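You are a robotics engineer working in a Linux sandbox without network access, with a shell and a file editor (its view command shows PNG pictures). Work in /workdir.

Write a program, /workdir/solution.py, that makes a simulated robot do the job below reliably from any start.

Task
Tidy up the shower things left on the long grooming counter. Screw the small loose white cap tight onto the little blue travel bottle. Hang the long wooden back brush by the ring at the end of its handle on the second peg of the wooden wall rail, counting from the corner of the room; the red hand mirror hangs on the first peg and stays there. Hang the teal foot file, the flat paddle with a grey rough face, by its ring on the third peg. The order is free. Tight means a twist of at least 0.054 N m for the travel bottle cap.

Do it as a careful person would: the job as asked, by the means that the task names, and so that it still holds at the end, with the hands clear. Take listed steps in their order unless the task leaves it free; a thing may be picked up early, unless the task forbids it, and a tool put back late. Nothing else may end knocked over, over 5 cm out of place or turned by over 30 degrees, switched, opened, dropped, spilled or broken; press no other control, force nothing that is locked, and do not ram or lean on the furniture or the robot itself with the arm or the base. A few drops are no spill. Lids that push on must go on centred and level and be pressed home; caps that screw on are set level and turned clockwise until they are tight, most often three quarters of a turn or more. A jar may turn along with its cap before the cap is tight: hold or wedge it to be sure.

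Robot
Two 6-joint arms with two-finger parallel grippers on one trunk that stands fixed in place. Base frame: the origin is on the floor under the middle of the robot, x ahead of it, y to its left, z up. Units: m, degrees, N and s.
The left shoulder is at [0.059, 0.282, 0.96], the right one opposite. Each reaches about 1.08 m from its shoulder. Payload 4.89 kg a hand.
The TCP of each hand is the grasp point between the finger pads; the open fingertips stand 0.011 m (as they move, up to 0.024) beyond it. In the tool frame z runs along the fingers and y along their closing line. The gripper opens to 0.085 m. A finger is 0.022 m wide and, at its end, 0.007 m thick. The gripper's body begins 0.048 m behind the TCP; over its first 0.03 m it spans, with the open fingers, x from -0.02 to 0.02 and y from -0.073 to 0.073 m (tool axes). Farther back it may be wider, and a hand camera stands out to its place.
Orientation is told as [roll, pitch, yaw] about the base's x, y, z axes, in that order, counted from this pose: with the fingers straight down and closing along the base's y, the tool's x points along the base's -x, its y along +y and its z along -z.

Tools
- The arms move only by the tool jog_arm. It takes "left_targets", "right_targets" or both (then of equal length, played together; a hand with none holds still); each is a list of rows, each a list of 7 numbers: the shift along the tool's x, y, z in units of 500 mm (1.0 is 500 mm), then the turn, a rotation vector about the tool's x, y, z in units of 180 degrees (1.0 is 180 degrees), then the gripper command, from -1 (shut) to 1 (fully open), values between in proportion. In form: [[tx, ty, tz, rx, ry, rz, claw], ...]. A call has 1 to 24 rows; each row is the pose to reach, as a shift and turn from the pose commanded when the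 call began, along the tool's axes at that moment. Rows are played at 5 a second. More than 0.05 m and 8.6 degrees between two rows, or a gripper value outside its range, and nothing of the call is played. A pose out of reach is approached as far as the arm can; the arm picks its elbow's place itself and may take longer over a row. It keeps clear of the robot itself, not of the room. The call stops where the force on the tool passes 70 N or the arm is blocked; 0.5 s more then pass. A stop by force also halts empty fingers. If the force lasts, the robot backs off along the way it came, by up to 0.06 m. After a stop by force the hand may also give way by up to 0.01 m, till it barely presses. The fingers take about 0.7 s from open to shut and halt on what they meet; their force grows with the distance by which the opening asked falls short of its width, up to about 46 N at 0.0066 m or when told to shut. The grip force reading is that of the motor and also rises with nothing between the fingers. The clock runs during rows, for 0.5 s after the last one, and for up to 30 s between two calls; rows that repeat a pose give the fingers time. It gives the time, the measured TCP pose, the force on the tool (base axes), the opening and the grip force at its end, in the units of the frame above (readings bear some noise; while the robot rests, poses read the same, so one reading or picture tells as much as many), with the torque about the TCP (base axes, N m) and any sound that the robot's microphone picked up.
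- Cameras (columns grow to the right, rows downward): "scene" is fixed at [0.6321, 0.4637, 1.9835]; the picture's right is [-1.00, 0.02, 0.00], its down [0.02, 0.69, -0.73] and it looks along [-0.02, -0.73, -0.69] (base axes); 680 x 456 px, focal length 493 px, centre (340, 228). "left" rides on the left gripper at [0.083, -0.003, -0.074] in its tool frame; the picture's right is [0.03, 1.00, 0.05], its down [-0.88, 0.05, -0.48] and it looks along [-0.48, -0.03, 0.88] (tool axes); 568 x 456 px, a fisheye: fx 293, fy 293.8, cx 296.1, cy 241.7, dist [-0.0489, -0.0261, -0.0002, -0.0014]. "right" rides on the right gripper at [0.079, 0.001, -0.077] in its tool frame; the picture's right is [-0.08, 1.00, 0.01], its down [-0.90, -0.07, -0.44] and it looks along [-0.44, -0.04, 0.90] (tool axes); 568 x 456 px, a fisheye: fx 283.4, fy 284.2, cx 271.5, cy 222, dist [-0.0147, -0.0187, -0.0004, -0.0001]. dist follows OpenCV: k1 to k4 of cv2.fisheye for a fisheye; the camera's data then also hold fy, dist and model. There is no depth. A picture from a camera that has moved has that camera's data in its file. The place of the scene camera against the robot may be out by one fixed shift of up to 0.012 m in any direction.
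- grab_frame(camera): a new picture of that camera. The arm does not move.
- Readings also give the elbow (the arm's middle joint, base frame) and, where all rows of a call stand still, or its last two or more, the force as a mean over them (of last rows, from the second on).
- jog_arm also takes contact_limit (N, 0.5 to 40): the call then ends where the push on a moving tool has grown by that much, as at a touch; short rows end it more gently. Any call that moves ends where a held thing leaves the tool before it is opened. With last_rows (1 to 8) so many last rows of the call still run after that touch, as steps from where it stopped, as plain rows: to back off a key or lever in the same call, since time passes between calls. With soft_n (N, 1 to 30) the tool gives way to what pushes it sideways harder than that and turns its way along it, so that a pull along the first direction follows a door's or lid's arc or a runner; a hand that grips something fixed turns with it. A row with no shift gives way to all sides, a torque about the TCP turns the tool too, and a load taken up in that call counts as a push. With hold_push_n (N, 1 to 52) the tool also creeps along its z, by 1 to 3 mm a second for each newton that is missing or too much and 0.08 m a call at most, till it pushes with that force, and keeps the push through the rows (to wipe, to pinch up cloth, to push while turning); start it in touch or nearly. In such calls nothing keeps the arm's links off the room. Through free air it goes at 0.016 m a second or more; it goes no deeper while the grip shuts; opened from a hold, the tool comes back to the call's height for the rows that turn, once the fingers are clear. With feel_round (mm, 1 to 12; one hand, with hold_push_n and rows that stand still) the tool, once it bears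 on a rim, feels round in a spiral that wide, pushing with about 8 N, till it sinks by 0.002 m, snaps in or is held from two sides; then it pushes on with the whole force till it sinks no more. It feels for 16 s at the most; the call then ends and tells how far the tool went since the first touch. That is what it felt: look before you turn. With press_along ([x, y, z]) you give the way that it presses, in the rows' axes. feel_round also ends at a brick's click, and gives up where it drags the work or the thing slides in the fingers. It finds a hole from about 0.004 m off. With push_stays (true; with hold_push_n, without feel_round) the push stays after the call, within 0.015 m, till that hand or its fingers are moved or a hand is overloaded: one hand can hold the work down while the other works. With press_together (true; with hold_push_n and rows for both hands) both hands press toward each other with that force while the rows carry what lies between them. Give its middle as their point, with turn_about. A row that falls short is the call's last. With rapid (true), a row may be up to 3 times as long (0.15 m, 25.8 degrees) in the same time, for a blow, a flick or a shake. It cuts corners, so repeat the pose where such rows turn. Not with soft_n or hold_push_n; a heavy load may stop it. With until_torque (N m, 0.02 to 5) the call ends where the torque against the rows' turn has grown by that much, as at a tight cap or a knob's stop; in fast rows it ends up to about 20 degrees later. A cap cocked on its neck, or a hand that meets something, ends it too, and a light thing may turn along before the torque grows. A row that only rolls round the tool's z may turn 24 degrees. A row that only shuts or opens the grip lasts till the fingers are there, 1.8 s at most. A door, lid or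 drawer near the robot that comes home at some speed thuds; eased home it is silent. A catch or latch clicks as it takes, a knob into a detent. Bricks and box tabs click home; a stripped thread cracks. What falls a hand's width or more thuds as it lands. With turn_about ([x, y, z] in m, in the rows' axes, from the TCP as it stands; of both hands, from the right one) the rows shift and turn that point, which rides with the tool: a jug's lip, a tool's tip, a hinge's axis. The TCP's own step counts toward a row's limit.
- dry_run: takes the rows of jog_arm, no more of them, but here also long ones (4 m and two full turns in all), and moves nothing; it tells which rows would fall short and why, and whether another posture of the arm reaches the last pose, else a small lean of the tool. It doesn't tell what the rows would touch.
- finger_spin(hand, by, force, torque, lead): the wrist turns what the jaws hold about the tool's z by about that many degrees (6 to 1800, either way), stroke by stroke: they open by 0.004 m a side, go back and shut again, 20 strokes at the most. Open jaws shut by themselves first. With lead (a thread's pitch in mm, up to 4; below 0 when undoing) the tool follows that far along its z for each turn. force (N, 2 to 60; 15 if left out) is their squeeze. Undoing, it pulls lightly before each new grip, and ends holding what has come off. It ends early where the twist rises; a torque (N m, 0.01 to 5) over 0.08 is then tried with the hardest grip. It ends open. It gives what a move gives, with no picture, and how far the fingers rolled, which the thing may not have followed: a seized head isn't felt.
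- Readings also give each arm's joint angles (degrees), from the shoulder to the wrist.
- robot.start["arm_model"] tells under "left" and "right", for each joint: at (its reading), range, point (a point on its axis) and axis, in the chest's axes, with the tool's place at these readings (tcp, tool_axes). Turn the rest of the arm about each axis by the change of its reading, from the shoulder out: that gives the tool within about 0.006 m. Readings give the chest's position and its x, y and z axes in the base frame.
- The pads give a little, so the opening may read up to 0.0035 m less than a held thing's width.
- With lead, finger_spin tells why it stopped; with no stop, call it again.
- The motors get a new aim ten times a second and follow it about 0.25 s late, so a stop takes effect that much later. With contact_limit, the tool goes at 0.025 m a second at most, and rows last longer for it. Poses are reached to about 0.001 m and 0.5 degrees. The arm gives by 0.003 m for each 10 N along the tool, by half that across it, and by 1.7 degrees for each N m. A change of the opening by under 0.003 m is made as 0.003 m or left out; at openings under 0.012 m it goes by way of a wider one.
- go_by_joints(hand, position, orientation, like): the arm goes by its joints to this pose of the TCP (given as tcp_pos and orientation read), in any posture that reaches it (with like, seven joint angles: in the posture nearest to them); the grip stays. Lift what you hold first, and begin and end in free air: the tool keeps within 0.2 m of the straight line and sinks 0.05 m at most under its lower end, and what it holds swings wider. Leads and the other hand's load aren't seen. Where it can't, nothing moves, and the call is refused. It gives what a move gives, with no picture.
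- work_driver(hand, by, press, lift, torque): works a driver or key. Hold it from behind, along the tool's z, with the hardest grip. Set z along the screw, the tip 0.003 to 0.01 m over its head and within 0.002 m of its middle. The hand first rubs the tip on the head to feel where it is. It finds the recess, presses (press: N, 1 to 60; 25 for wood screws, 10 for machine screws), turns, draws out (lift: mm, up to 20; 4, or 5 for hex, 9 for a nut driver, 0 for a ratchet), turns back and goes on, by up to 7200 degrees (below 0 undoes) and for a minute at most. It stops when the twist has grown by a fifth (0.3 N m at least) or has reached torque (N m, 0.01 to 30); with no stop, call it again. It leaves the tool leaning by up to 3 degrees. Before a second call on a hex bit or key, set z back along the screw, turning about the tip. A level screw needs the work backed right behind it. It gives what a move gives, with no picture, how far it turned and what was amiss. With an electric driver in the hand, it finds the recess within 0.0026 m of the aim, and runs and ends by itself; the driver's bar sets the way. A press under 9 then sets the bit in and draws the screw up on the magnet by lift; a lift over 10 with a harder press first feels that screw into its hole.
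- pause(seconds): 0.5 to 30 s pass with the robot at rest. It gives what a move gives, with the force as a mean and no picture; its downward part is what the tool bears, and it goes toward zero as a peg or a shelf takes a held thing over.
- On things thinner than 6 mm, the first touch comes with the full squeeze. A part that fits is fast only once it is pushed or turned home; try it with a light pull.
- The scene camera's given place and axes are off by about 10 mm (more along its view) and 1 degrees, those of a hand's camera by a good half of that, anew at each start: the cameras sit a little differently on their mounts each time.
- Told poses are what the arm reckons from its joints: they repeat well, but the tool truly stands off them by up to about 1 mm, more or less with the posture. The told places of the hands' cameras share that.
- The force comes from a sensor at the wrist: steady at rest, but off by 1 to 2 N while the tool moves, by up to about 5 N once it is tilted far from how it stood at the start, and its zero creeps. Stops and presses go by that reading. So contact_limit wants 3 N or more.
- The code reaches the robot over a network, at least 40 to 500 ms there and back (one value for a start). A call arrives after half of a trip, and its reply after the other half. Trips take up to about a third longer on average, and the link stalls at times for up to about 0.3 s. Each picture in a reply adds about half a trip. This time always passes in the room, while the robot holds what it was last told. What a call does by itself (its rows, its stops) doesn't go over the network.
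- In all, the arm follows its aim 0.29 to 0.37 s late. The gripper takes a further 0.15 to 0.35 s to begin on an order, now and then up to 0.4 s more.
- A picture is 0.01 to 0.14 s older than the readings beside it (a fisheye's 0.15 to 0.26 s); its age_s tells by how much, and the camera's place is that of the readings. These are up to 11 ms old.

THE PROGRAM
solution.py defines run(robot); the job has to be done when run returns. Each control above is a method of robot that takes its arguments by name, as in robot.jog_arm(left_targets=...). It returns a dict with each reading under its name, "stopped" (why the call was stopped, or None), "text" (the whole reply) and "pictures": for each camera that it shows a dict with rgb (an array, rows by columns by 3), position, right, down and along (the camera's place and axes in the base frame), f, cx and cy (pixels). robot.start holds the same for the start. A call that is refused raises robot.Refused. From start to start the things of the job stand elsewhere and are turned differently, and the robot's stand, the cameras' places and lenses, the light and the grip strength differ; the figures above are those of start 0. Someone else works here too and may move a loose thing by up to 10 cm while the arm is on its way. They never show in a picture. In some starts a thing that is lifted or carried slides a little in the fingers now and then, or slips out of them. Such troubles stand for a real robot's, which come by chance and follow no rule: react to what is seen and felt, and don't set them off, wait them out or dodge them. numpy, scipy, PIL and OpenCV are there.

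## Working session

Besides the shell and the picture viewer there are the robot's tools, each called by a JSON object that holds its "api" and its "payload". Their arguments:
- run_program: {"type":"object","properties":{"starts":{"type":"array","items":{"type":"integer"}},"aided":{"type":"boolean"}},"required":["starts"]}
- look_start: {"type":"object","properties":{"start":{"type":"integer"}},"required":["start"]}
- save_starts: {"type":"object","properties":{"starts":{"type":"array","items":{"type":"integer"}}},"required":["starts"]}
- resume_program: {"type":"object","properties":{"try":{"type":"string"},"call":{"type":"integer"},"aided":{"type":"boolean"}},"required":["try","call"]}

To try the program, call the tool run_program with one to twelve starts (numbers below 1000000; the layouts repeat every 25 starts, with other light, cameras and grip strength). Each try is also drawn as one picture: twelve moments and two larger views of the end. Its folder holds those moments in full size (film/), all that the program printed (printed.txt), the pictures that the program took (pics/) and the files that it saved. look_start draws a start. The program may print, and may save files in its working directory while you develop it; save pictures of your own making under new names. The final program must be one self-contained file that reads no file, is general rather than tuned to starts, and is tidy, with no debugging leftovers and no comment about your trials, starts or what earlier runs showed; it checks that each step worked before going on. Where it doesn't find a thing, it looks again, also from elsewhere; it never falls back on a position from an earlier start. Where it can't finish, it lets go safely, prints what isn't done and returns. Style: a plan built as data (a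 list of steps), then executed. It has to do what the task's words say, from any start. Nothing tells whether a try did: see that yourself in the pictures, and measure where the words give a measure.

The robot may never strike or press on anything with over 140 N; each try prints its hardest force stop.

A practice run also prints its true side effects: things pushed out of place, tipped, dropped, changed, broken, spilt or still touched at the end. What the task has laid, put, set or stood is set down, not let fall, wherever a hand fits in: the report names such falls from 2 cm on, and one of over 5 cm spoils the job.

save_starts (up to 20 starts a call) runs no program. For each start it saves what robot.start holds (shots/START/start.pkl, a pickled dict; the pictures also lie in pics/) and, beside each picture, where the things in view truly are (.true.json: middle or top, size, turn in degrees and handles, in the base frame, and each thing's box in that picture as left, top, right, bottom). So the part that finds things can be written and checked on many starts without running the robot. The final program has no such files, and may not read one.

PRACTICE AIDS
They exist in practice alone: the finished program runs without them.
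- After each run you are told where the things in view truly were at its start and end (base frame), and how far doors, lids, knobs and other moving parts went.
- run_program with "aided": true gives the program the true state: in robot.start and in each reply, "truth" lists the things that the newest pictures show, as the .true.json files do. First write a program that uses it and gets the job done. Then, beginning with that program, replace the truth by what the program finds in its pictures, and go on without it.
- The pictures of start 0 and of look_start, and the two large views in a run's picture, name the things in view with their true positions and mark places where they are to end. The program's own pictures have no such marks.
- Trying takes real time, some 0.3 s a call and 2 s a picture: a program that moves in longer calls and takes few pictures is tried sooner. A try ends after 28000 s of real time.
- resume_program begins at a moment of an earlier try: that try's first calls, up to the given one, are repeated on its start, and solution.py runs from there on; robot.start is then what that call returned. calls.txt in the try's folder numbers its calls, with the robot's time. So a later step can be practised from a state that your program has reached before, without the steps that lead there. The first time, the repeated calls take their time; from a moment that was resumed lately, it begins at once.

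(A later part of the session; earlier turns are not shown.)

{"api": "run_program", "payload": {"starts": [14,15,16,17,18,19,20,21,22,23,24]}}

```text
start 14: the program ran to its end; ended at 414 s after 211 calls; force stops 0; side effects: none; picture: runs/032_start14/film.png
truly, at the start (base frame, m): travel shampoo bottle middle [0.755, -0.004, 0.892], turned 19.0 degrees; back brush middle [0.794, -0.212, 0.864], turned -80.0 degrees; second peg top [0.949, -0.481, 1.335], turned -176.0 degrees; pumice foot file middle [0.711, -0.191, 0.856], turned -70.0 degrees; third peg top [0.839, -0.488, 1.335], turned -176.0 degrees
truly, at the end (base frame, m): travel shampoo bottle middle [0.754, -0.005, 0.892], turned 14.0 degrees; back brush middle [0.945, -0.474, 1.175], turned -111.0 degrees; second peg top [0.949, -0.481, 1.335], turned -176.0 degrees; pumice foot file middle [0.84, -0.485, 1.242], turned 4.0 degrees; third peg top [0.839, -0.488, 1.335], turned -176.0 degrees; hand mirror middle [1.059, -0.475, 1.238], turned 150.0 degrees; curling iron clamp middle [0.911, -0.332, 0.89], turned to -0.0 degrees (shut 0.0, open 22.0); curling iron switch middle [0.918, -0.443, 0.885], slid to 0.0 (shut 0.0, open 0.012); curling iron middle [0.911, -0.345, 0.867], turned -86.0 degrees
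truly, parts that move: curling iron clamp turns from 0 (shut) to 22 (open) degrees: -0 at the start, -0 to -0 on the way, -0 at the end; curling iron switch slides from 0 (shut) to 12 (open) mm: 0 at the start, 0 to 0 on the way, 0 at the end; right counter top drawer slides from 0 (shut) to 504 (open) mm: 0 at the start, 0 to 0 on the way, 0 at the end; battery tester test button slides from 0 (shut) to 3 (open) mm: -0 at the start, -0 to -0 on the way, -0 at the end; nail lamp start button slides from 0 (shut) to 3 (open) mm: -0 at the start, -0 to -0 on the way, -0 at the end; electric toothbrush power button slides from 0 (shut) to 3 (open) mm: -0 at the start, -0 to -0 on the way, -0 at the end
All done.

start 15: the program ran to its end; ended at 711 s after 363 calls; force stops 0; side effects: none; picture: runs/032_start15/film.png
truly, at the start (base frame, m): travel shampoo bottle middle [0.797, -0.02, 0.899], turned 45.0 degrees; back brush middle [0.913, -0.197, 0.871], turned -88.0 degrees; second peg top [1.065, -0.467, 1.342], turned -176.0 degrees; pumice foot file middle [0.821, -0.227, 0.863], turned -100.0 degrees; third peg top [0.955, -0.475, 1.342], turned -176.0 degrees
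truly, at the end (base frame, m): travel shampoo bottle middle [0.797, -0.02, 0.899], turned 44.0 degrees; back brush middle [1.06, -0.459, 1.182], turned -113.0 degrees; second peg top [1.065, -0.467, 1.342], turned -176.0 degrees; pumice foot file middle [0.956, -0.474, 1.249], turned -19.0 degrees; third peg top [0.955, -0.475, 1.342], turned -176.0 degrees; hand mirror middle [1.174, -0.459, 1.245], turned 150.0 degrees; curling iron clamp middle [1.025, -0.318, 0.897], turned to -0.0 degrees (shut 0.0, open 22.0); curling iron switch middle [1.033, -0.429, 0.892], slid to 0.0 (shut 0.0, open 0.012); curling iron middle [1.026, -0.331, 0.874], turned -86.0 degrees; rechargeable battery middle [1.092, -0.261, 0.884], turned -41.0 degrees
truly, parts that move: curling iron clamp turns from 0 (shut) to 22 (open) degrees: -0 at the start, -0 to -0 on the way, -0 at the end; curling iron switch slides from 0 (shut) to 12 (open) mm: 0 at the start, 0 to 0 on the way, 0 at the end; right counter top drawer slides from 0 (shut) to 504 (open) mm: 34.7 at the start, 34.7 to 34.7 on the way, 34.7 at the end; battery tester test button slides from 0 (shut) to 3 (open) mm: -0 at the start, -0 to -0 on the way, -0 at the end; nail lamp start button slides from 0 (shut) to 3 (open) mm: -0 at the start, -0 to -0 on the way, -0 at the end; electric toothbrush power button slides from 0 (shut) to 3 (open) mm: -0 at the start, -0 to -0 on the way, -0 at the end
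feel the counter's height: the right hand fell short of [0.93 0.06 0.92]
feel the counter's height: the right hand fell short of [0.93 0.06 0.92]
feel the counter's height: the right hand fell short of [0.93 0.06 0.92]
feel the counter's height: the right hand fell short of [0.93 0.06 0.92]
hang the foot file: stopped in row 10 (right hand): the held thing left the tool; the commanded pose is now the measured one
screw the cap on: the bottle's neck was not felt
All done.

start 16: the program ran to its end; ended at 532 s after 290 calls; force stops 0; side effects: none; picture: runs/032_start16/film.png
truly, at the start (base frame, m): travel shampoo bottle middle [0.803, -0.109, 0.9], turned -70.0 degrees; back brush middle [0.745, -0.317, 0.872], turned -95.0 degrees; second peg top [0.847, -0.602, 1.344], turned 173.0 degrees; pumice foot file middle [0.601, -0.317, 0.864], turned 40.0 degrees; third peg top [0.738, -0.589, 1.344], turned 173.0 degrees
truly, at the end (base frame, m): travel shampoo bottle middle [0.801, -0.11, 0.9], turned -72.0 degrees; back brush middle [0.845, -0.614, 1.183], turned -98.0 degrees; second peg top [0.847, -0.602, 1.344], turned 173.0 degrees; pumice foot file middle [0.736, -0.604, 1.25], turned -11.0 degrees; third peg top [0.738, -0.589, 1.344], turned 173.0 degrees; hand mirror middle [0.956, -0.615, 1.246], turned 139.0 degrees; curling iron clamp middle [0.836, -0.449, 0.899], turned to -0.0 degrees (shut 0.0, open 22.0); curling iron switch middle [0.823, -0.559, 0.894], slid to 0.0 (shut 0.0, open 0.012); curling iron middle [0.834, -0.461, 0.876], turned -97.0 degrees; rechargeable battery middle [0.907, -0.394, 0.885], turned -108.0 degrees
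truly, parts that move: curling iron clamp turns from 0 (shut) to 22 (open) degrees: -0 at the start, -0 to -0 on the way, -0 at the end; curling iron switch slides from 0 (shut) to 12 (open) mm: 0 at the start, 0 to 0 on the way, 0 at the end; right counter top drawer slides from 0 (shut) to 504 (open) mm: 32.5 at the start, 32.5 to 32.5 on the way, 32.5 at the end; battery tester test button slides from 0 (shut) to 3 (open) mm: -0 at the start, -0 to -0 on the way, -0 at the end; nail lamp start button slides from 0 (shut) to 3 (open) mm: -0 at the start, -0 to -0 on the way, -0 at the end; electric toothbrush power button slides from 0 (shut) to 3 (open) mm: -0 at the start, -0 to -0 on the way, -0 at the end
hang the foot file: stopped in row 11 (right hand): the held thing left the tool; the commanded pose is now the measured one
hang the foot file: stopped in row 6 (right hand): the held thing left the tool; the commanded pose is now the measured one
All done.

start 17: the program ran to its end; ended at 1310 s after 731 calls; force stops 0; side effects: none; picture: runs/032_start17/film.png
truly, at the start (base frame, m): travel shampoo bottle middle [0.694, -0.2, 0.901], turned -16.0 degrees; back brush middle [0.871, -0.393, 0.873], turned -96.0 degrees; second peg top [0.985, -0.685, 1.344], turned 176.0 degrees; pumice foot file middle [0.767, -0.432, 0.865], turned -95.0 degrees; third peg top [0.875, -0.677, 1.344], turned 176.0 degrees
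truly, at the end (base frame, m): travel shampoo bottle middle [0.691, -0.203, 0.901], turned -22.0 degrees; back brush middle [0.985, -0.676, 1.183], turned -175.0 degrees; second peg top [0.985, -0.685, 1.344], turned 176.0 degrees; pumice foot file middle [0.876, -0.676, 1.251], turned -7.0 degrees; third peg top [0.875, -0.677, 1.344], turned 176.0 degrees; hand mirror middle [1.095, -0.693, 1.246], turned 142.0 degrees; curling iron clamp middle [0.971, -0.486, 0.899], turned to -0.0 degrees (shut 0.0, open 22.0); curling iron switch middle [0.955, -0.596, 0.894], slid to 0.0 (shut 0.0, open 0.012); curling iron middle [0.969, -0.499, 0.876], turned -98.0 degrees
truly, parts that move: curling iron clamp turns from 0 (shut) to 22 (open) degrees: -0 at the start, -0 to -0 on the way, -0 at the end; curling iron switch slides from 0 (shut) to 12 (open) mm: 0 at the start, 0 to 0 on the way, 0 at the end; right counter top drawer slides from 0 (shut) to 504 (open) mm: 0 at the start, 0 to 0 on the way, 0 at the end; battery tester test button slides from 0 (shut) to 3 (open) mm: -0 at the start, -0 to -0 on the way, -0 at the end; nail lamp start button slides from 0 (shut) to 3 (open) mm: -0 at the start, -0 to -0 on the way, -0 at the end; electric toothbrush power button slides from 0 (shut) to 3 (open) mm: -0 at the start, -0 to -0 on the way, -0 at the end
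hang the back brush: stopped in row 11 (right hand): the held thing left the tool; the commanded pose is now the measured one
hang the foot file: stopped in row 10 (right hand): the held thing left the tool; the commanded pose is now the measured one
hang the foot file: stopped in row 5 (right hand): the held thing left the tool; the commanded pose is now the measured one
hang the foot file: stopped in row 5 (right hand): the held thing left the tool; the commanded pose is now the measured one
screw the cap on: the cap has slipped
screw the cap on: the cap is not where it was
All done.

start 18: the program ran to its end; ended at 571 s after 321 calls; force stops 0; side effects: none; picture: runs/032_start18/film.png
truly, at the start (base frame, m): travel shampoo bottle middle [0.812, 0.06, 0.899], turned -47.0 degrees; back brush middle [0.828, -0.257, 0.871], turned -94.0 degrees; second peg top [0.952, -0.528, 1.343], turned 180.0 degrees; pumice foot file middle [0.719, -0.28, 0.863], turned -103.0 degrees; third peg top [0.842, -0.527, 1.343], turned 180.0 degrees
truly, at the end (base frame, m): travel shampoo bottle middle [0.812, 0.06, 0.899], turned -45.0 degrees; back brush middle [0.951, -0.523, 1.182], turned -114.0 degrees; second peg top [0.952, -0.528, 1.343], turned 180.0 degrees; pumice foot file middle [0.841, -0.531, 1.249], turned 180.0 degrees; third peg top [0.842, -0.527, 1.343], turned 180.0 degrees; hand mirror middle [1.062, -0.529, 1.245], turned 146.0 degrees; curling iron clamp middle [0.923, -0.377, 0.898], turned to -0.0 degrees (shut 0.0, open 22.0); curling iron middle [0.923, -0.389, 0.875], turned -90.0 degrees; lipstick middle [1.208, -0.331, 1.408], turned -74.0 degrees; lipstick middle [1.208, -0.283, 1.408], turned -78.0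 degrees; lipstick cap middle [1.208, -0.331, 1.425], turned -74.0 degrees
truly, parts that move: curling iron clamp turns from 0 (shut) to 22 (open) degrees: -0 at the start, -0 to -0 on the way, -0 at the end; curling iron switch slides from 0 (shut) to 12 (open) mm: 0 at the start, 0 to 0 on the way, 0 at the end; right counter top drawer slides from 0 (shut) to 504 (open) mm: 0 at the start, 0 to 0 on the way, 0 at the end; battery tester test button slides from 0 (shut) to 3 (open) mm: -0 at the start, -0 to -0 on the way, -0 at the end; nail lamp start button slides from 0 (shut) to 3 (open) mm: -0 at the start, -0 to -0 on the way, -0 at the end; electric toothbrush power button slides from 0 (shut) to 3 (open) mm: -0 at the start, -0 to -0 on the way, -0 at the end; sensor soap dispenser lid turns from 0 (shut) to 100 (open) degrees: -0 at the start, -0 to -0 on the way, -0 at the end
hang the back brush: stopped in row 9 (right hand): the held thing left the tool; the commanded pose is now the measured one
hang the foot file: stopped in row 5 (right hand): the held thing left the tool; the commanded pose is now the measured one
All done.

start 19: the program ran to its end; ended at 410 s after 227 calls; force stops 0; side effects: none; picture: runs/032_start19/film.png
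truly, at the start (base frame, m): travel shampoo bottle middle [0.617, 0.027, 0.897], turned -23.0 degrees; back brush middle [0.807, -0.299, 0.869], turned -90.0 degrees; second peg top [0.944, -0.557, 1.34], turned -178.0 degrees; pumice foot file middle [0.693, -0.368, 0.861], turned -114.0 degrees; third peg top [0.834, -0.561, 1.34], turned -178.0 degrees
truly, at the end (base frame, m): travel shampoo bottle middle [0.617, 0.026, 0.897], turned -22.0 degrees; back brush middle [0.944, -0.539, 1.18], turned -14.0 degrees; second peg top [0.944, -0.557, 1.34], turned -178.0 degrees; pumice foot file middle [0.833, -0.553, 1.247], turned -161.0 degrees; third peg top [0.834, -0.561, 1.34], turned -178.0 degrees; hand mirror middle [1.054, -0.554, 1.243], turned 148.0 degrees; curling iron clamp middle [0.91, -0.407, 0.895], turned to -0.0 degrees (shut 0.0, open 22.0); curling iron middle [0.91, -0.419, 0.872], turned -88.0 degrees
truly, parts that move: curling iron clamp turns from 0 (shut) to 22 (open) degrees: -0 at the start, -0 to -0 on the way, -0 at the end; battery tester test button slides from 0 (shut) to 3 (open) mm: -0 at the start, -0 to -0 on the way, -0 at the end; curling iron switch slides from 0 (shut) to 12 (open) mm: 0 at the start, 0 to 0 on the way, 0 at the end; right counter top drawer slides from 0 (shut) to 504 (open) mm: 0 at the start, 0 to 0 on the way, 0 at the end; nail lamp start button slides from 0 (shut) to 3 (open) mm: -0 at the start, -0 to -0 on the way, -0 at the end; electric toothbrush power button slides from 0 (shut) to 3 (open) mm: -0 at the start, -0 to -0 on the way, -0 at the end; sensor soap dispenser lid turns from 0 (shut) to 100 (open) degrees: -0 at the start, -0 to -0 on the way, -0 at the end; counter right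 door turns from 0 (shut) to 95 (open) degrees: 0 at the start, 0 to 0 on the way, 0 at the end
hang the back brush: the back brush is not where it was
All done.

start 20: the program ran to its end; ended at 384 s after 211 calls; force stops 0; side effects: none; picture: runs/032_start20/film.png
truly, at the start (base frame, m): travel shampoo bottle middle [0.601, -0.231, 0.909], turned -129.0 degrees; back brush middle [0.765, -0.356, 0.881], turned -106.0 degrees; second peg top [0.881, -0.649, 1.352], turned 177.0 degrees; pumice foot file middle [0.659, -0.402, 0.873], turned -90.0 degrees; third peg top [0.771, -0.643, 1.352], turned 177.0 degrees
truly, at the end (base frame, m): travel shampoo bottle middle [0.602, -0.231, 0.909], turned -127.0 degrees; back brush middle [0.882, -0.638, 1.192], turned -21.0 degrees; second peg top [0.881, -0.649, 1.352], turned 177.0 degrees; pumice foot file middle [0.771, -0.639, 1.259], turned 159.0 degrees; third peg top [0.771, -0.643, 1.352], turned 177.0 degrees; hand mirror middle [0.991, -0.655, 1.255], turned 143.0 degrees; curling iron clamp middle [0.86, -0.497, 0.907], turned to -0.0 degrees (shut 0.0, open 22.0); curling iron switch middle [0.854, -0.608, 0.902], slid to 0.0 (shut 0.0, open 0.012); curling iron middle [0.859, -0.509, 0.884], turned -93.0 degrees; travel bottle cap middle [0.602, -0.231, 0.947], turned 75.0 degrees; rechargeable battery middle [0.929, -0.464, 0.894], turned -76.0 degrees
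truly, parts that move: curling iron clamp turns from 0 (shut) to 22 (open) degrees: -0 at the start, -0 to -0 on the way, -0 at the end; curling iron switch slides from 0 (shut) to 12 (open) mm: 0 at the start, 0 to 0 on the way, 0 at the end; battery tester test button slides from 0 (shut) to 3 (open) mm: -0 at the start, -0 to -0 on the way, -0 at the end; right counter top drawer slides from 0 (shut) to 504 (open) mm: 87.3 at the start, 87.3 to 87.3 on the way, 87.3 at the end; nail lamp start button slides from 0 (shut) to 3 (open) mm: -0 at the start, -0 to -0 on the way, -0 at the end; electric toothbrush power button slides from 0 (shut) to 3 (open) mm: -0 at the start, -0 to -0 on the way, -0 at the end
All done.

start 21: the program ran to its end; ended at 516 s after 269 calls; force stops 0; side effects: none; picture: runs/032_start21/film.png
truly, at the start (base frame, m): travel shampoo bottle middle [0.707, -0.383, 0.895], turned 13.0 degrees; back brush middle [0.764, -0.379, 0.867], turned -81.0 degrees; second peg top [0.885, -0.655, 1.339], turned 177.0 degrees; pumice foot file middle [0.6, -0.335, 0.859], turned -100.0 degrees; third peg top [0.775, -0.649, 1.339], turned 177.0 degrees
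truly, at the end (base frame, m): travel shampoo bottle middle [0.708, -0.382, 0.895], turned 11.0 degrees; back brush middle [0.882, -0.65, 1.178], turned -122.0 degrees; second peg top [0.885, -0.655, 1.339], turned 177.0 degrees; pumice foot file middle [0.776, -0.646, 1.245], turned -3.0 degrees; third peg top [0.775, -0.649, 1.339], turned 177.0 degrees; hand mirror middle [0.995, -0.663, 1.241], turned 143.0 degrees; travel bottle cap middle [0.708, -0.382, 0.933], turned 112.0 degrees; curling iron clamp middle [0.865, -0.503, 0.893], turned to -0.0 degrees (shut 0.0, open 22.0); curling iron switch middle [0.858, -0.614, 0.889], slid to 0.0 (shut 0.0, open 0.012); curling iron middle [0.864, -0.515, 0.87], turned -93.0 degrees
truly, parts that move: curling iron clamp turns from 0 (shut) to 22 (open) degrees: -0 at the start, -0 to -0 on the way, -0 at the end; battery tester test button slides from 0 (shut) to 3 (open) mm: -0 at the start, -0 to -0 on the way, -0 at the end; curling iron switch slides from 0 (shut) to 12 (open) mm: 0 at the start, 0 to 0 on the way, 0 at the end; right counter top drawer slides from 0 (shut) to 504 (open) mm: 0 at the start, 0 to 0 on the way, 0 at the end; nail lamp start button slides from 0 (shut) to 3 (open) mm: -0 at the start, -0 to -0 on the way, -0 at the end; electric toothbrush power button slides from 0 (shut) to 3 (open) mm: -0 at the start, -0 to -0 on the way, -0 at the end
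All done.

start 22: the program ran to its end; ended at 369 s after 209 calls; force stops 0; side effects: none; picture: runs/032_start22/film.png
truly, at the start (base frame, m): travel shampoo bottle middle [0.728, -0.23, 0.898], turned 176.0 degrees; back brush middle [0.837, -0.354, 0.87], turned -80.0 degrees; second peg top [0.966, -0.634, 1.341], turned 178.0 degrees; pumice foot file middle [0.755, -0.36, 0.862], turned -78.0 degrees; third peg top [0.856, -0.63, 1.341], turned 178.0 degrees
truly, at the end (base frame, m): travel shampoo bottle middle [0.728, -0.231, 0.898], turned 178.0 degrees; back brush middle [0.965, -0.628, 1.18], turned -120.0 degrees; second peg top [0.966, -0.634, 1.341], turned 178.0 degrees; pumice foot file middle [0.855, -0.628, 1.247], turned 178.0 degrees; third peg top [0.856, -0.63, 1.341], turned 178.0 degrees; hand mirror middle [1.076, -0.638, 1.243], turned 144.0 degrees; curling iron clamp middle [0.943, -0.482, 0.896], turned to -0.0 degrees (shut 0.0, open 22.0); travel bottle cap middle [0.728, -0.231, 0.935], turned 126.0 degrees; curling iron switch middle [0.939, -0.593, 0.891], slid to 0.0 (shut 0.0, open 0.012); curling iron middle [0.942, -0.494, 0.873], turned -92.0 degrees
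truly, parts that move: curling iron clamp turns from 0 (shut) to 22 (open) degrees: -0 at the start, -0 to -0 on the way, -0 at the end; curling iron switch slides from 0 (shut) to 12 (open) mm: 0 at the start, 0 to 0 on the way, 0 at the end; battery tester test button slides from 0 (shut) to 3 (open) mm: -0 at the start, -0 to -0 on the way, -0 at the end; right counter top drawer slides from 0 (shut) to 504 (open) mm: 0 at the start, 0 to 0 on the way, 0 at the end; nail lamp start button slides from 0 (shut) to 3 (open) mm: -0 at the start, -0 to -0 on the way, -0 at the end; electric toothbrush power button slides from 0 (shut) to 3 (open) mm: -0 at the start, -0 to -0 on the way, -0 at the end
All done.

start 23: the program ran to its end; ended at 385 s after 209 calls; force stops 0; side effects: none; picture: runs/032_start23/film.png
truly, at the start (base frame, m): travel shampoo bottle middle [0.746, 0.02, 0.895], turned -49.0 degrees; back brush middle [0.909, -0.325, 0.867], turned -89.0 degrees; second peg top [1.043, -0.584, 1.338], turned -176.0 degrees; pumice foot file middle [0.782, -0.382, 0.859], turned -131.0 degrees; third peg top [0.933, -0.591, 1.338], turned -176.0 degrees
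truly, at the end (base frame, m): travel shampoo bottle middle [0.746, 0.021, 0.895], turned -48.0 degrees; back brush middle [1.044, -0.573, 1.178], turned -51.0 degrees; second peg top [1.043, -0.584, 1.338], turned -176.0 degrees; pumice foot file middle [0.933, -0.595, 1.246], turned -104.0 degrees; third peg top [0.933, -0.591, 1.338], turned -176.0 degrees; hand mirror middle [1.153, -0.577, 1.241], turned 150.0 degrees; curling iron clamp middle [1.004, -0.435, 0.893], turned to -0.0 degrees (shut 0.0, open 22.0); curling iron middle [1.005, -0.448, 0.87], turned -86.0 degrees
truly, parts that move: curling iron clamp turns from 0 (shut) to 22 (open) degrees: -0 at the start, -0 to -0 on the way, -0 at the end; battery tester test button slides from 0 (shut) to 3 (open) mm: -0 at the start, -0 to -0 on the way, -0 at the end; curling iron switch slides from 0 (shut) to 12 (open) mm: 0 at the start, 0 to 0 on the way, 0 at the end; right counter top drawer slides from 0 (shut) to 504 (open) mm: 0 at the start, 0 to 0 on the way, 0 at the end; nail lamp start button slides from 0 (shut) to 3 (open) mm: -0 at the start, -0 to -0 on the way, -0 at the end; electric toothbrush power button slides from 0 (shut) to 3 (open) mm: -0 at the start, -0 to -0 on the way, -0 at the end
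All done.

start 24: the program ran to its end; ended at 437 s after 210 calls; force stops 0; side effects: none; picture: runs/032_start24/film.png
truly, at the start (base frame, m): travel shampoo bottle middle [0.637, -0.172, 0.91], turned 64.0 degrees; back brush middle [0.79, -0.42, 0.882], turned -88.0 degrees; second peg top [0.917, -0.592, 1.354], turned -179.0 degrees; pumice foot file middle [0.652, -0.351, 0.874], turned -116.0 degrees; third peg top [0.807, -0.593, 1.354], turned -179.0 degrees
truly, at the end (base frame, m): travel shampoo bottle middle [0.636, -0.173, 0.91], turned 60.0 degrees; back brush middle [0.917, -0.58, 1.193], turned -114.0 degrees; second peg top [0.917, -0.592, 1.354], turned -179.0 degrees; pumice foot file middle [0.807, -0.593, 1.26], turned -4.0 degrees; third peg top [0.807, -0.593, 1.354], turned -179.0 degrees; hand mirror middle [1.027, -0.591, 1.256], turned 147.0 degrees; curling iron clamp middle [0.886, -0.441, 0.908], turned to -0.0 degrees (shut 0.0, open 22.0); curling iron switch middle [0.888, -0.552, 0.904], slid to 0.0 (shut 0.0, open 0.012); curling iron middle [0.887, -0.454, 0.885], turned -89.0 degrees; travel bottle cap middle [0.636, -0.173, 0.948], turned 125.0 degrees
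truly, parts that move: curling iron clamp turns from 0 (shut) to 22 (open) degrees: -0 at the start, -0 to -0 on the way, -0 at the end; curling iron switch slides from 0 (shut) to 12 (open) mm: 0 at the start, 0 to 0 on the way, 0 at the end; right counter top drawer slides from 0 (shut) to 504 (open) mm: 0 at the start, 0 to 0 on the way, 0 at the end; battery tester test button slides from 0 (shut) to 3 (open) mm: -0 at the start, -0 to -0 on the way, -0 at the end; nail lamp start button slides from 0 (shut) to 3 (open) mm: -0 at the start, -0 to -0 on the way, -0 at the end; electric toothbrush power button slides from 0 (shut) to 3 (open) mm: -0 at the start, -0 to -0 on the way, -0 at the end
All done.
```

```bash
cd /workdir; ls; ls runs | tail -15; cmp solution.py dev/sol.py && echo same; ls runs/032_start14 runs/032_start14/pics | tail -30; cat runs/032_start15/printed.txt
```

```text
dev
pics
runs
shots
solution.py
start0
030_start111
030_start112
030_start113
031_start113
032_start14
032_start15
032_start16
032_start17
032_start18
032_start19
032_start20
032_start21
032_start22
032_start23
032_start24
same
159_right.json
159_right.png
164_right.json
164_right.png
167_right.json
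167_right.png
171_right.json
171_right.png
174_right.json
174_right.png
178_right.json
178_right.png
181_right.json
181_right.png
185_right.json
185_right.png
190_right.json
190_right.png
196_right.json
196_right.png
201_right.json
201_right.png
205_right.json
205_right.png
243_right.json
243_right.png
246_right.json
246_right.png
249_right.json
249_right.png
feel the counter's height: the right hand fell short of [0.93 0.06 0.92]
feel the counter's height: the right hand fell short of [0.93 0.06 0.92]
feel the counter's height: the right hand fell short of [0.93 0.06 0.92]
feel the counter's height: the right hand fell short of [0.93 0.06 0.92]
hang the foot file: stopped in row 10 (right hand): the held thing left the tool; the commanded pose is now the measured one
screw the cap on: the bottle's neck was not felt
All done.
```

```bash
cd /workdir; wc -l dev/p*.py
```

```text
   27 dev/p0_head.py
  114 dev/p1_geometry.py
   89 dev/p2_view.py
  105 dev/p3_room.py
  446 dev/p4_shapes.py
  123 dev/p5_arm.py
  752 dev/p6_job.py
   45 dev/p7_plan.py
 1701 total
```

```bash
cd /workdir; cat dev/p6_job.py | sed -n 1,380p
```

```text
HOVER = 0.125
CARRY = 0.145
ROLL_STOP = -165
PITCH = 0.0027
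TIGHT = 0.054
ASIDES = (0.0, 0.0, 0.0), (0.02, 0.02, 0.01), (-0.01, 0.03, 0.03), (0.02, -0.01, 0.02), (-0.02, 0.0, 0.04)
SURVEYS = {
    "front": (((0.03, 0.28, 0.30), 180, 0, -20), ((0.14, 0.58, 0.30), 90, 0, -15),
              ((0.0, 0.60, 0.32), 190, 0, 12), ((0.12, 0.32, 0.30), 270, 15, 15)),
    "back": (((0.10, 0.40, 0.26), -45, 50), ((0.10, 0.20, 0.30), -70, 36), ((0.22, 0.19, 0.24), -55, 38),
             ((0.33, 0.22, 0.30), -75, 32), ((0.28, 0.42, 0.30), -60, 42), ((0.2, 0.62, 0.30), 0, 30)),
}


def looking_down(eye, yaw, lean=0, side=0):
    axes = turn(UP, yaw) @ turn(Y, -lean) @ turn(X, side + 180)
    return pose(eye - axes @ EYE, axes)


def looking_at_wall(eye, yaw, tilt):
    axes = turn(UP, yaw) @ turn(X, tilt) @ frame(eye, -Y, UP)[:3, :3] @ turn(UP, 20)
    return pose(eye - axes @ EYE, axes)


def above(point, height, yaw):
    return frame(point + UP * height, -UP, heading(yaw))


def clear_of(tool, bottle):
    """Whether a hand that is down at the counter has room beside the bottle, if one was sighted."""
    if bottle is None:
        return True
    x, y, z = carry(np.linalg.inv(tool), np.linspace(bottle.point, bottle.point + UP * BOTTLE_HEIGHT, 5)).T
    return np.all((np.abs(y) > 0.066) | np.where(z > -0.07, np.abs(x) > 0.036, np.abs(x - 0.022) > 0.095))


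def clear_of_wall(tool, room):
    """Whether the half-open fingers' tips and knuckles have room beside the rail's wall."""
    outermost = [(0, side * y, z) for side in (1, -1) for y, z in ((0.022, FINGERTIPS), (0.058, -0.05))]
    return carry(np.linalg.inv(room) @ tool, outermost)[:, 1].min() > 0


def on_corner(tool, height):
    """A leaning hand, raised or lowered till its fingertips' lower corner is at the height."""
    return shifted(tool, UP * (height - carry(tool, [(-0.011, 0, FINGERTIPS), (0.011, 0, FINGERTIPS)])[:, 2].min()))


def ring_on(peg, depth, yaw, tilt, slant):
    """The pose of a ring at a depth behind the peg's ball, turned so that the arm can hold it there."""
    return peg @ pose(-Y * depth, turn(Y, slant) @ turn(UP, yaw) @ turn(X, tilt)) @ frame((0, 0, 0), Y, UP)


@dataclass
class Load:
    """A thing in the right hand: its pose in the tool's axes, and the tool's pose and width when it was taken."""
    held: Sighting
    taken_at: np.ndarray
    width: float

    @property
    def ends(self):
        return carry(self.held.place, [(0, 0, 0), (-self.held.shape.length, 0, 0)])


class Job:
    """What is known of the room so far, and the steps that can be done in it."""

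    def __init__(self, robot):
        self.robot, self.readings = robot, dict(robot.start)
        self.right, self.left = Arm(robot, self.readings, "right"), Arm(robot, self.readings, "left")
        self.room = self.calibration = self.pegs = self.load = self.bottle_home = self.bottle = self.left_rest = None
        self.overview, self.first_pictures, self.retry = {}, [], 0
        self.moved, self.unhung, self.blocked = set(), {BRUSH.name, FILE.name}, []

    def in_turn(self, *choices):
        """The choices, with another one first at each new try of a step."""
        return np.roll(choices, -self.retry, axis=0)

    # Looking

    def rest(self, seconds=0.5):
        self.readings.update(self.robot.pause(seconds=seconds))

    def look(self):
        self.rest()
        picture = self.robot.grab_frame(camera="right")["pictures"]["right"]
        return View(picture, self.calibration.mount if self.calibration else np.zeros(6), self.right.tool)

    def look_from(self, tool):
        """A picture from the pose, or from as much nearer to the counter's clear middle as the hand needs."""
        inward = (self.hub(0)[:3, 3] - tool[:3, 3]) * (1, 1, 0)
        for share in np.linspace(0, 1, 21):
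            near = self.right.within_reach(shifted(tool, inward * share))
            if self.right.has_room(near, self.room):
                break
        self.travel(near)
        return self.look()

    def survey(self, part="front"):
        """Pictures of a part of the counter; they are kept till something is moved or goes amiss."""
        if part not in self.overview:
            self.right.opening = 0.085
            self.overview[part] = [self.look_from(self.room @ looking_down(eye + self.in_turn(*ASIDES)[0], *angles))
                                   for eye, *angles in SURVEYS[part]]
        return self.overview[part]

    def seek(self, shape):
        """A thing's sighting, or None; a long one that may have fallen is also sought by what has changed."""
        found = find_on_counter(self.survey(), shape.name, self.room)
        if shape.length and shape.name in self.moved and self.first_pictures and not (found and found.support > 0.8):
            views = [self.look_from(view.tool) for view in self.first_pictures]
            self.overview["back"] = views[len(SURVEYS["front"]):]
            found = find_fallen(views, self.first_pictures, shape, self.room) or found
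        return found or find_on_counter(self.survey("back"), shape.name, self.room)

    def find(self, shape):
        found = self.seek(shape)
        if found is None:
            raise Setback(f"the {shape.name} is not to be seen")
        return found

    def find_again(self, thing, view):
        found = find_on_counter([view], thing.shape.name, self.room, thing)
        if found is None:
            raise Setback(f"the {thing.shape.name} is not where it was")
        return found

    def follow(self, thing, hover):
        """Looks at a thing from the pose that hover gives for it, till it is where it was last seen."""
        if not self.load:
            self.right.opening = thing.shape.opening
        for _ in range(3):
            last, thing = thing, self.find_again(thing, self.look_from(hover(thing)))
            if np.all(np.less(gap(last.place, thing.place), (0.012, 5))):
                return thing
        raise Setback(f"the {thing.shape.name} does not stay in its place")

    def confirm(self, thing):
        """A last look, from close by, at a thing that is about to be taken."""
        found = fit([self.look()], thing, (0.003, 0.003, 0, 0, 0, not thing.shape.round, 0.02), (10, 4, 2))
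        if found.support < 0.35 or gap(found.place, thing.place)[0] > 0.006:
            raise Setback(f"the {thing.shape.name} is not where it was")

    def bare_spot(self, near, radius, suits, length=0.0):
        """The nearest point that suits and has so much room round it, or nearly, over a length along the counter."""
        points, free = bare_spots(self.survey(), self.room)
        free = ndimage.minimum_filter1d(free, 1 + int(length / np.linalg.norm(points[1, 0] - points[0, 0])), axis=0)
        points, free = points[free > 0.4 * radius], free[free > 0.4 * radius]
        for spot in points[np.argsort(np.linalg.norm(points - near, axis=1) + 100 * np.maximum(radius - free, 0))]:
            if suits(spot):
                return spot
        raise Setback("there is no bare place on the counter")

    # Moving

    def hub(self, yaw, height=0.2):
        """A pose over the clear middle of the counter's front; a long load is centred there."""
        middle = -self.load.ends[:, 0].mean() if self.load else 0
        return self.room @ above(np.array([0.12, 0.45, 0.0]) + heading(yaw) * middle, height, yaw)

    def over(self, point, height, roll):
        """The right hand's pose, fingers down over a point, with its last joint at the given angle."""
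        swing = np.degrees(np.arcsin(self.right.chain.offset / np.linalg.norm((point - self.right.shoulder)[:2])))
        return above(point, height, bearing(point - self.right.shoulder) - swing - roll + 180)

    def has_room(self, *tools):
        return all(self.right.has_room(tool, self.room, self.unhung) for tool in tools) and self.right.reaches(*tools)

    def travel(self, goal, arm=None):
        """Swings a hand through free air to a pose, or as near to it as the arm reaches."""
        arm = arm or self.right
        goal, load = arm.within_reach(goal), self.load.ends if arm is self.right and self.load else ()
        yaw = bearing(arm.tool[:3, 1] @ self.room[:3, :3]) + 90
        for stop in [self.left_rest] if arm is self.left else [self.hub(yaw), self.hub(-90, 0.24), self.hub(-90, 0.3)]:
            if not arm.way_is_clear(goal, self.room, load):
                self._swing(arm, arm.within_reach(stop), load)
        self._swing(arm, goal, load)

    def _swing(self, arm, goal, load):
        if not arm.way_is_clear(goal, self.room, load):
            raise Setback(f"the {arm.side} arm has no clear way")
        arm.swing(arm.posture(goal), 0.025 if self.load else 0.04)

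    def glide(self, by, **options):
        """Shifts the right hand as straight as its reach allows."""
        way = [self.right.tool]
        for step in line(way[0], shifted(way[0], by), 0.012):
            way.append(self.right.within_reach(pose(step[:3, 3], way[-1][:3, :3])))
        return self.right.play(way[1:], **options)

    def rise(self, height):
        missing = self.room[2, 3] + height - self.right.tool[2, 3]
        if missing > 0.005:
            self.glide(UP * missing)

    def take(self, thing, grasp, in_view=True):
        """Comes down on a thing, and checks that the fingers shut on its width."""
        self.right.opening = thing.shape.opening
        self.travel(shifted(grasp, UP * 0.1))
        self.right.move(self.right.within_reach(shifted(grasp, UP * 0.05)), 0.02)
        if in_view:
            self.confirm(thing)
        if self.right.move(grasp, 0.004, contact_limit=5) and gap(self.right.tool, grasp)[0] > 0.0045:
            raise Setback(f"the fingers met something beside the {thing.shape.name}")
        self.right.grip(thing.squeeze)
        if abs(self.right.read("width") - thing.shape.width) > 0.005:
            raise Setback(f"the fingers missed the {thing.shape.name}")
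        held = np.linalg.inv(self.right.tool) @ thing.place
        slope = np.degrees(np.arctan2(held[2, 0], held[0, 0]))
        held = pose(held[:3, 3] * (1, 0, 1), turn(Y, -slope) @ turn(X, 180))
        self.load, self.overview = Load(replace(thing, place=held), grasp, self.right.read("width")), {}
        self.moved.add(thing.shape.name)

    def check_load(self):
        if abs(self.right.read("width") - self.load.width) > 0.002:
            raise Setback(f"the {self.load.held.shape.name} has slipped")

    def set_down(self, at):
        """Lowers the load till the counter bears it, with the tool near the given pose, and lets go."""
        self.right.move(shifted(at, UP * 0.016), 0.005, contact_limit=5)
        self.right.move(shifted(at, -UP * 0.002), 0.002, contact_limit=3)
        self.let_go()
        self.rise(CARRY)

    def let_go(self):
        self.load = None
        self.right.grip(max(self.right.read("width") + 0.016, 0.036))

    def recover(self):
        """Lets go of everything safely and brings the hands into free air."""
        tool, self.overview = np.linalg.inv(self.room) @ self.right.tool, {}
        if self.load and self.right.read("width") < self.right.opening + 0.0015 or not self.load:
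            self.let_go()
        elif self.bottle and self.right.move(shifted(self.right.tool, UP * 0.012), 0.0008, contact_limit=5):
            self.let_go()
        if tool[1, 3] < 0.16 and tool[2, 3] > 0.25:
            self.right.move(self.right.within_reach(self.right.tool @ pose(-UP * 0.1)), 0.01)
        if not self.load or self.load.held.shape.name != BOTTLE.name:
            self.rise(CARRY)
        self.release_bottle()
        if self.load:
            if self.load.held.shape.name != BOTTLE.name:
                self.travel(shifted(self.load.taken_at, UP * 0.1))
            self.set_down(self.load.taken_at)

    # Getting to know the room

    def park_left(self):
        """Turns the left wrist over, so that the hand can come in level, and leaves it out of the way."""
        self.left.opening = 0.05
        if self.left.joints[4] > 0:
            self.left.swing(np.array([-30, -20, 95, 75, 90, 0]))
            self.left.swing(np.array([-30, -20, 95, -5, 25, 0]))
        self.left.change_posture(np.array([-30, -20, 95, -25, -25, 0]))
        self.left_rest = self.left.tool

    def find_counter(self):
        views = [self.look()]
        tool = self.right.tool
        self.right.move(shifted(tool, (0, 0.15, 0) if tool[1, 3] < -0.17 else (0.04, -0.17, -0.02)))
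        views.append(self.look())
        self.room = find_room(views, counter_height(*views), np.arange(-60, 61, 1.5))

    def calibrate(self):
        calibration = Calibration(self.room)
        for view in self.survey():
            calibration.add(view)
        calibration.solve()
        self.calibration, self.room[2, 3] = calibration, calibration.height

    def feel_height(self, spot):
        self.right.move(self.over(spot, FINGERTIPS + 0.035, 0), 0.02)
        if (not self.right.move(self.over(spot, FINGERTIPS + 0.008, 0), 0.004, contact_limit=4)
                and not self.right.move(self.over(spot, FINGERTIPS - 0.012, 0), 0.001, contact_limit=3)):
            raise Setback("the counter was not felt")
        height = self.right.tool[2, 3] - FINGERTIPS
        self.rise(FINGERTIPS + 0.035)
        return height

    def touch_counter(self):
        """Feels the counter's height at two places with the shut fingertips, which also settles the camera's place."""
        bottle = self.find_bottle().point
        spot = self.bare_spot(self.hub(0)[:3, 3], 0.055, lambda point: np.linalg.norm(point - bottle) > 0.13)
        self.right.opening = 0.0
        view = self.look_from(self.over(spot, CARRY, 0))
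        heights = [self.feel_height(spot + self.room[:3, 0] * by) for by in (0.025, -0.025)]
        height = np.mean(heights)
        self.rise(CARRY)
        if np.ptp(heights) > 0.002 or abs(height - self.room[2, 3]) > 0.01:
            raise Setback("the counter was felt at another height than it was seen")
        self.calibration.height, self.calibration.doubt, self.room[2, 3] = height, 0.0001, height
        self.calibration.add(view)
        self.calibration.solve()

    def picture_counter(self):
        self.first_pictures = [view for part in SURVEYS for view in self.survey(part)]

    def find_pegs(self):
        self.right.opening, aside = 0.03, self.in_turn(*ASIDES)[0]
        views = [self.look_from(self.room @ looking_at_wall(aside + (0.0, 0.33, 0.52), 56, 10))]
        rail = find_rail(views[0], self.room)
        for offset, yaw, tilt in (((-0.155, 0.2, 0.06), 45, 15), ((0.0, 0.21, 0.02), 40, 5)):
            views.append(self.look_from(self.room @ looking_at_wall(rail + offset + aside / 2, yaw, tilt)))
        self.pegs = find_pegs(views, self.room, rail)

    # Long things

    def handle_grasp(self, thing, bottle):
        """For a long thing that lies in the open, a grasp to hang it by, down to the counter; else None."""
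        from_ring = thing.shape.grasp
        inward, _, height = carry(np.linalg.inv(self.room) @ thing.place, -X * from_ring)
        if inward > 0.265 or height > 0.018 or np.any(np.abs(thing.place[2, :2]) > (0.12, 0.7)):
            return None
        for twist, more in itertools.product((0, 5, -5), (0, -0.01, 0.012, -0.02)):
            spot = carry(thing.place, -X * (from_ring + more))
            tips = above(spot, self.room[2, 3] - spot[2] + 0.0003 * (1 + abs(twist)), bearing(thing.place[:3, 0]))
            grasp = tips @ pose(axes=turn(X, twist)) @ pose(-UP * FINGERTIPS)
            if clear_of(grasp, bottle) and self.has_room(grasp, shifted(grasp, UP * 0.035)):
                return grasp
        return None

    def cross_grasp(self, place, from_ring, twist, lean, half):
        """A grasp across a handle, as deep as the counter allows, and how far it reaches past the handle's middle."""
        along = place[:3, 0]
        tips = frame(carry(place, -X * from_ring), along * along[2] - UP, along)
        tips = tips @ pose(axes=turn(X, twist) @ turn(UP, half) @ turn(Y, lean))
        corners = carry(tips, list(itertools.product((-0.011, 0.011), (-0.025, 0.025), [0])))
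        depth = min((self.room[2, 3] + 0.0015 - corners[:, 2].min()) / tips[2, 2], 0.007)
        return tips @ pose(UP * (depth - FINGERTIPS)), depth + 0.011 * abs(np.tan(np.radians(lean)))

    def any_hold(self, thing, bottle):
        """The arguments of the most upright cross grasp that has room, and bare counter under its fingers; or None."""
        points, free = bare_spots(self.survey() + self.survey("back"), self.room)
        roll = np.degrees(np.arctan(thing.place[2, 1] / thing.place[2, 2]))

        def crowding(from_ring):
            across = unit(np.cross(UP, thing.place[:3, 0])) * 0.022
            feet = carry(thing.place, -X * from_ring) + np.array([across, -across])
            return sum(max(0.016 - free[peak_of(-np.linalg.norm(points - foot, axis=2))], 0) for foot in feet)

        def cost(hold):
            from_ring, twist, lean, _ = hold
            return places[from_ring] + abs(twist) + 0.4 * abs(lean) + abs((roll - twist + 45) % 90 - 45)

        places = {from_ring: 2500 * crowding(from_ring) - 100 * from_ring
                  for from_ring in np.arange(thing.shape.neck - 0.016, 0.03, -0.012)
                  if all(np.linalg.norm(carry(thing.place, -X * from_ring) - point) > 0.007 for point in self.blocked)}
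        for hold in sorted(itertools.product(places, range(-45, 46, 5), range(-36, 49, 12), (0, 180)), key=cost):
            grasp, depth = self.cross_grasp(thing.place, *hold)
            if (depth > 0.0005 and clear_of(grasp, bottle) and clear_of_wall(grasp, self.room)
                    and self.has_room(grasp, shifted(grasp, UP * 0.1))):
                return hold
        return None

    def tipped_over(self, tool, place, bottle):
        """For a long thing held by its faces, the pose tipped so that it comes to lie flat at the place."""
        tipped = [place @ pose((0, 0.012 * side, 0.016), turn(X, 38 * side)) @ np.linalg.inv(place) @ tool
                  for side in (1, -1)]
        return max(tipped, key=lambda to: (self.has_room(to, shifted(to, UP * 0.1)), clear_of(to, bottle),
                                           to[:3, 2] @ self.room[:3, 0]))

    def bring_into_the_open(self, thing, bottle):
        """Takes a long thing wherever its handle can be reached and lays it along the bare front of the counter."""
        def laid_at(spot):
            along = self.room[:3, 1] * np.sign(thing.place[:3, 0] @ self.room[:3, 1])
            ring = spot + along * thing.shape.length / 2 + UP * HANDLE_THICKNESS / 2
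            return replace(thing, place=frame(ring, UP, along))

        hold = self.any_hold(thing, bottle)
        if hold is None:
            self.drag_by_head(thing, bottle)
            return
        from_ring, _, lean, half = hold
        grasp = self.cross_grasp(thing.place, *hold)[0]
        laid = laid_at(self.bare_spot(self.hub(0)[:3, 3], 0.032, length=thing.shape.length,
                                      suits=lambda spot: self.handle_grasp(laid_at(spot), None) is not None))
        to = self.cross_grasp(laid.place, from_ring, 0, lean, half)[0]
        if abs(grasp[:3, 1] @ thing.place[:3, 2]) > 0.7:
            thing = replace(thing, shape=replace(thing.shape, width=HANDLE_THICKNESS))
            to = self.tipped_over(to, laid.place, bottle)
```

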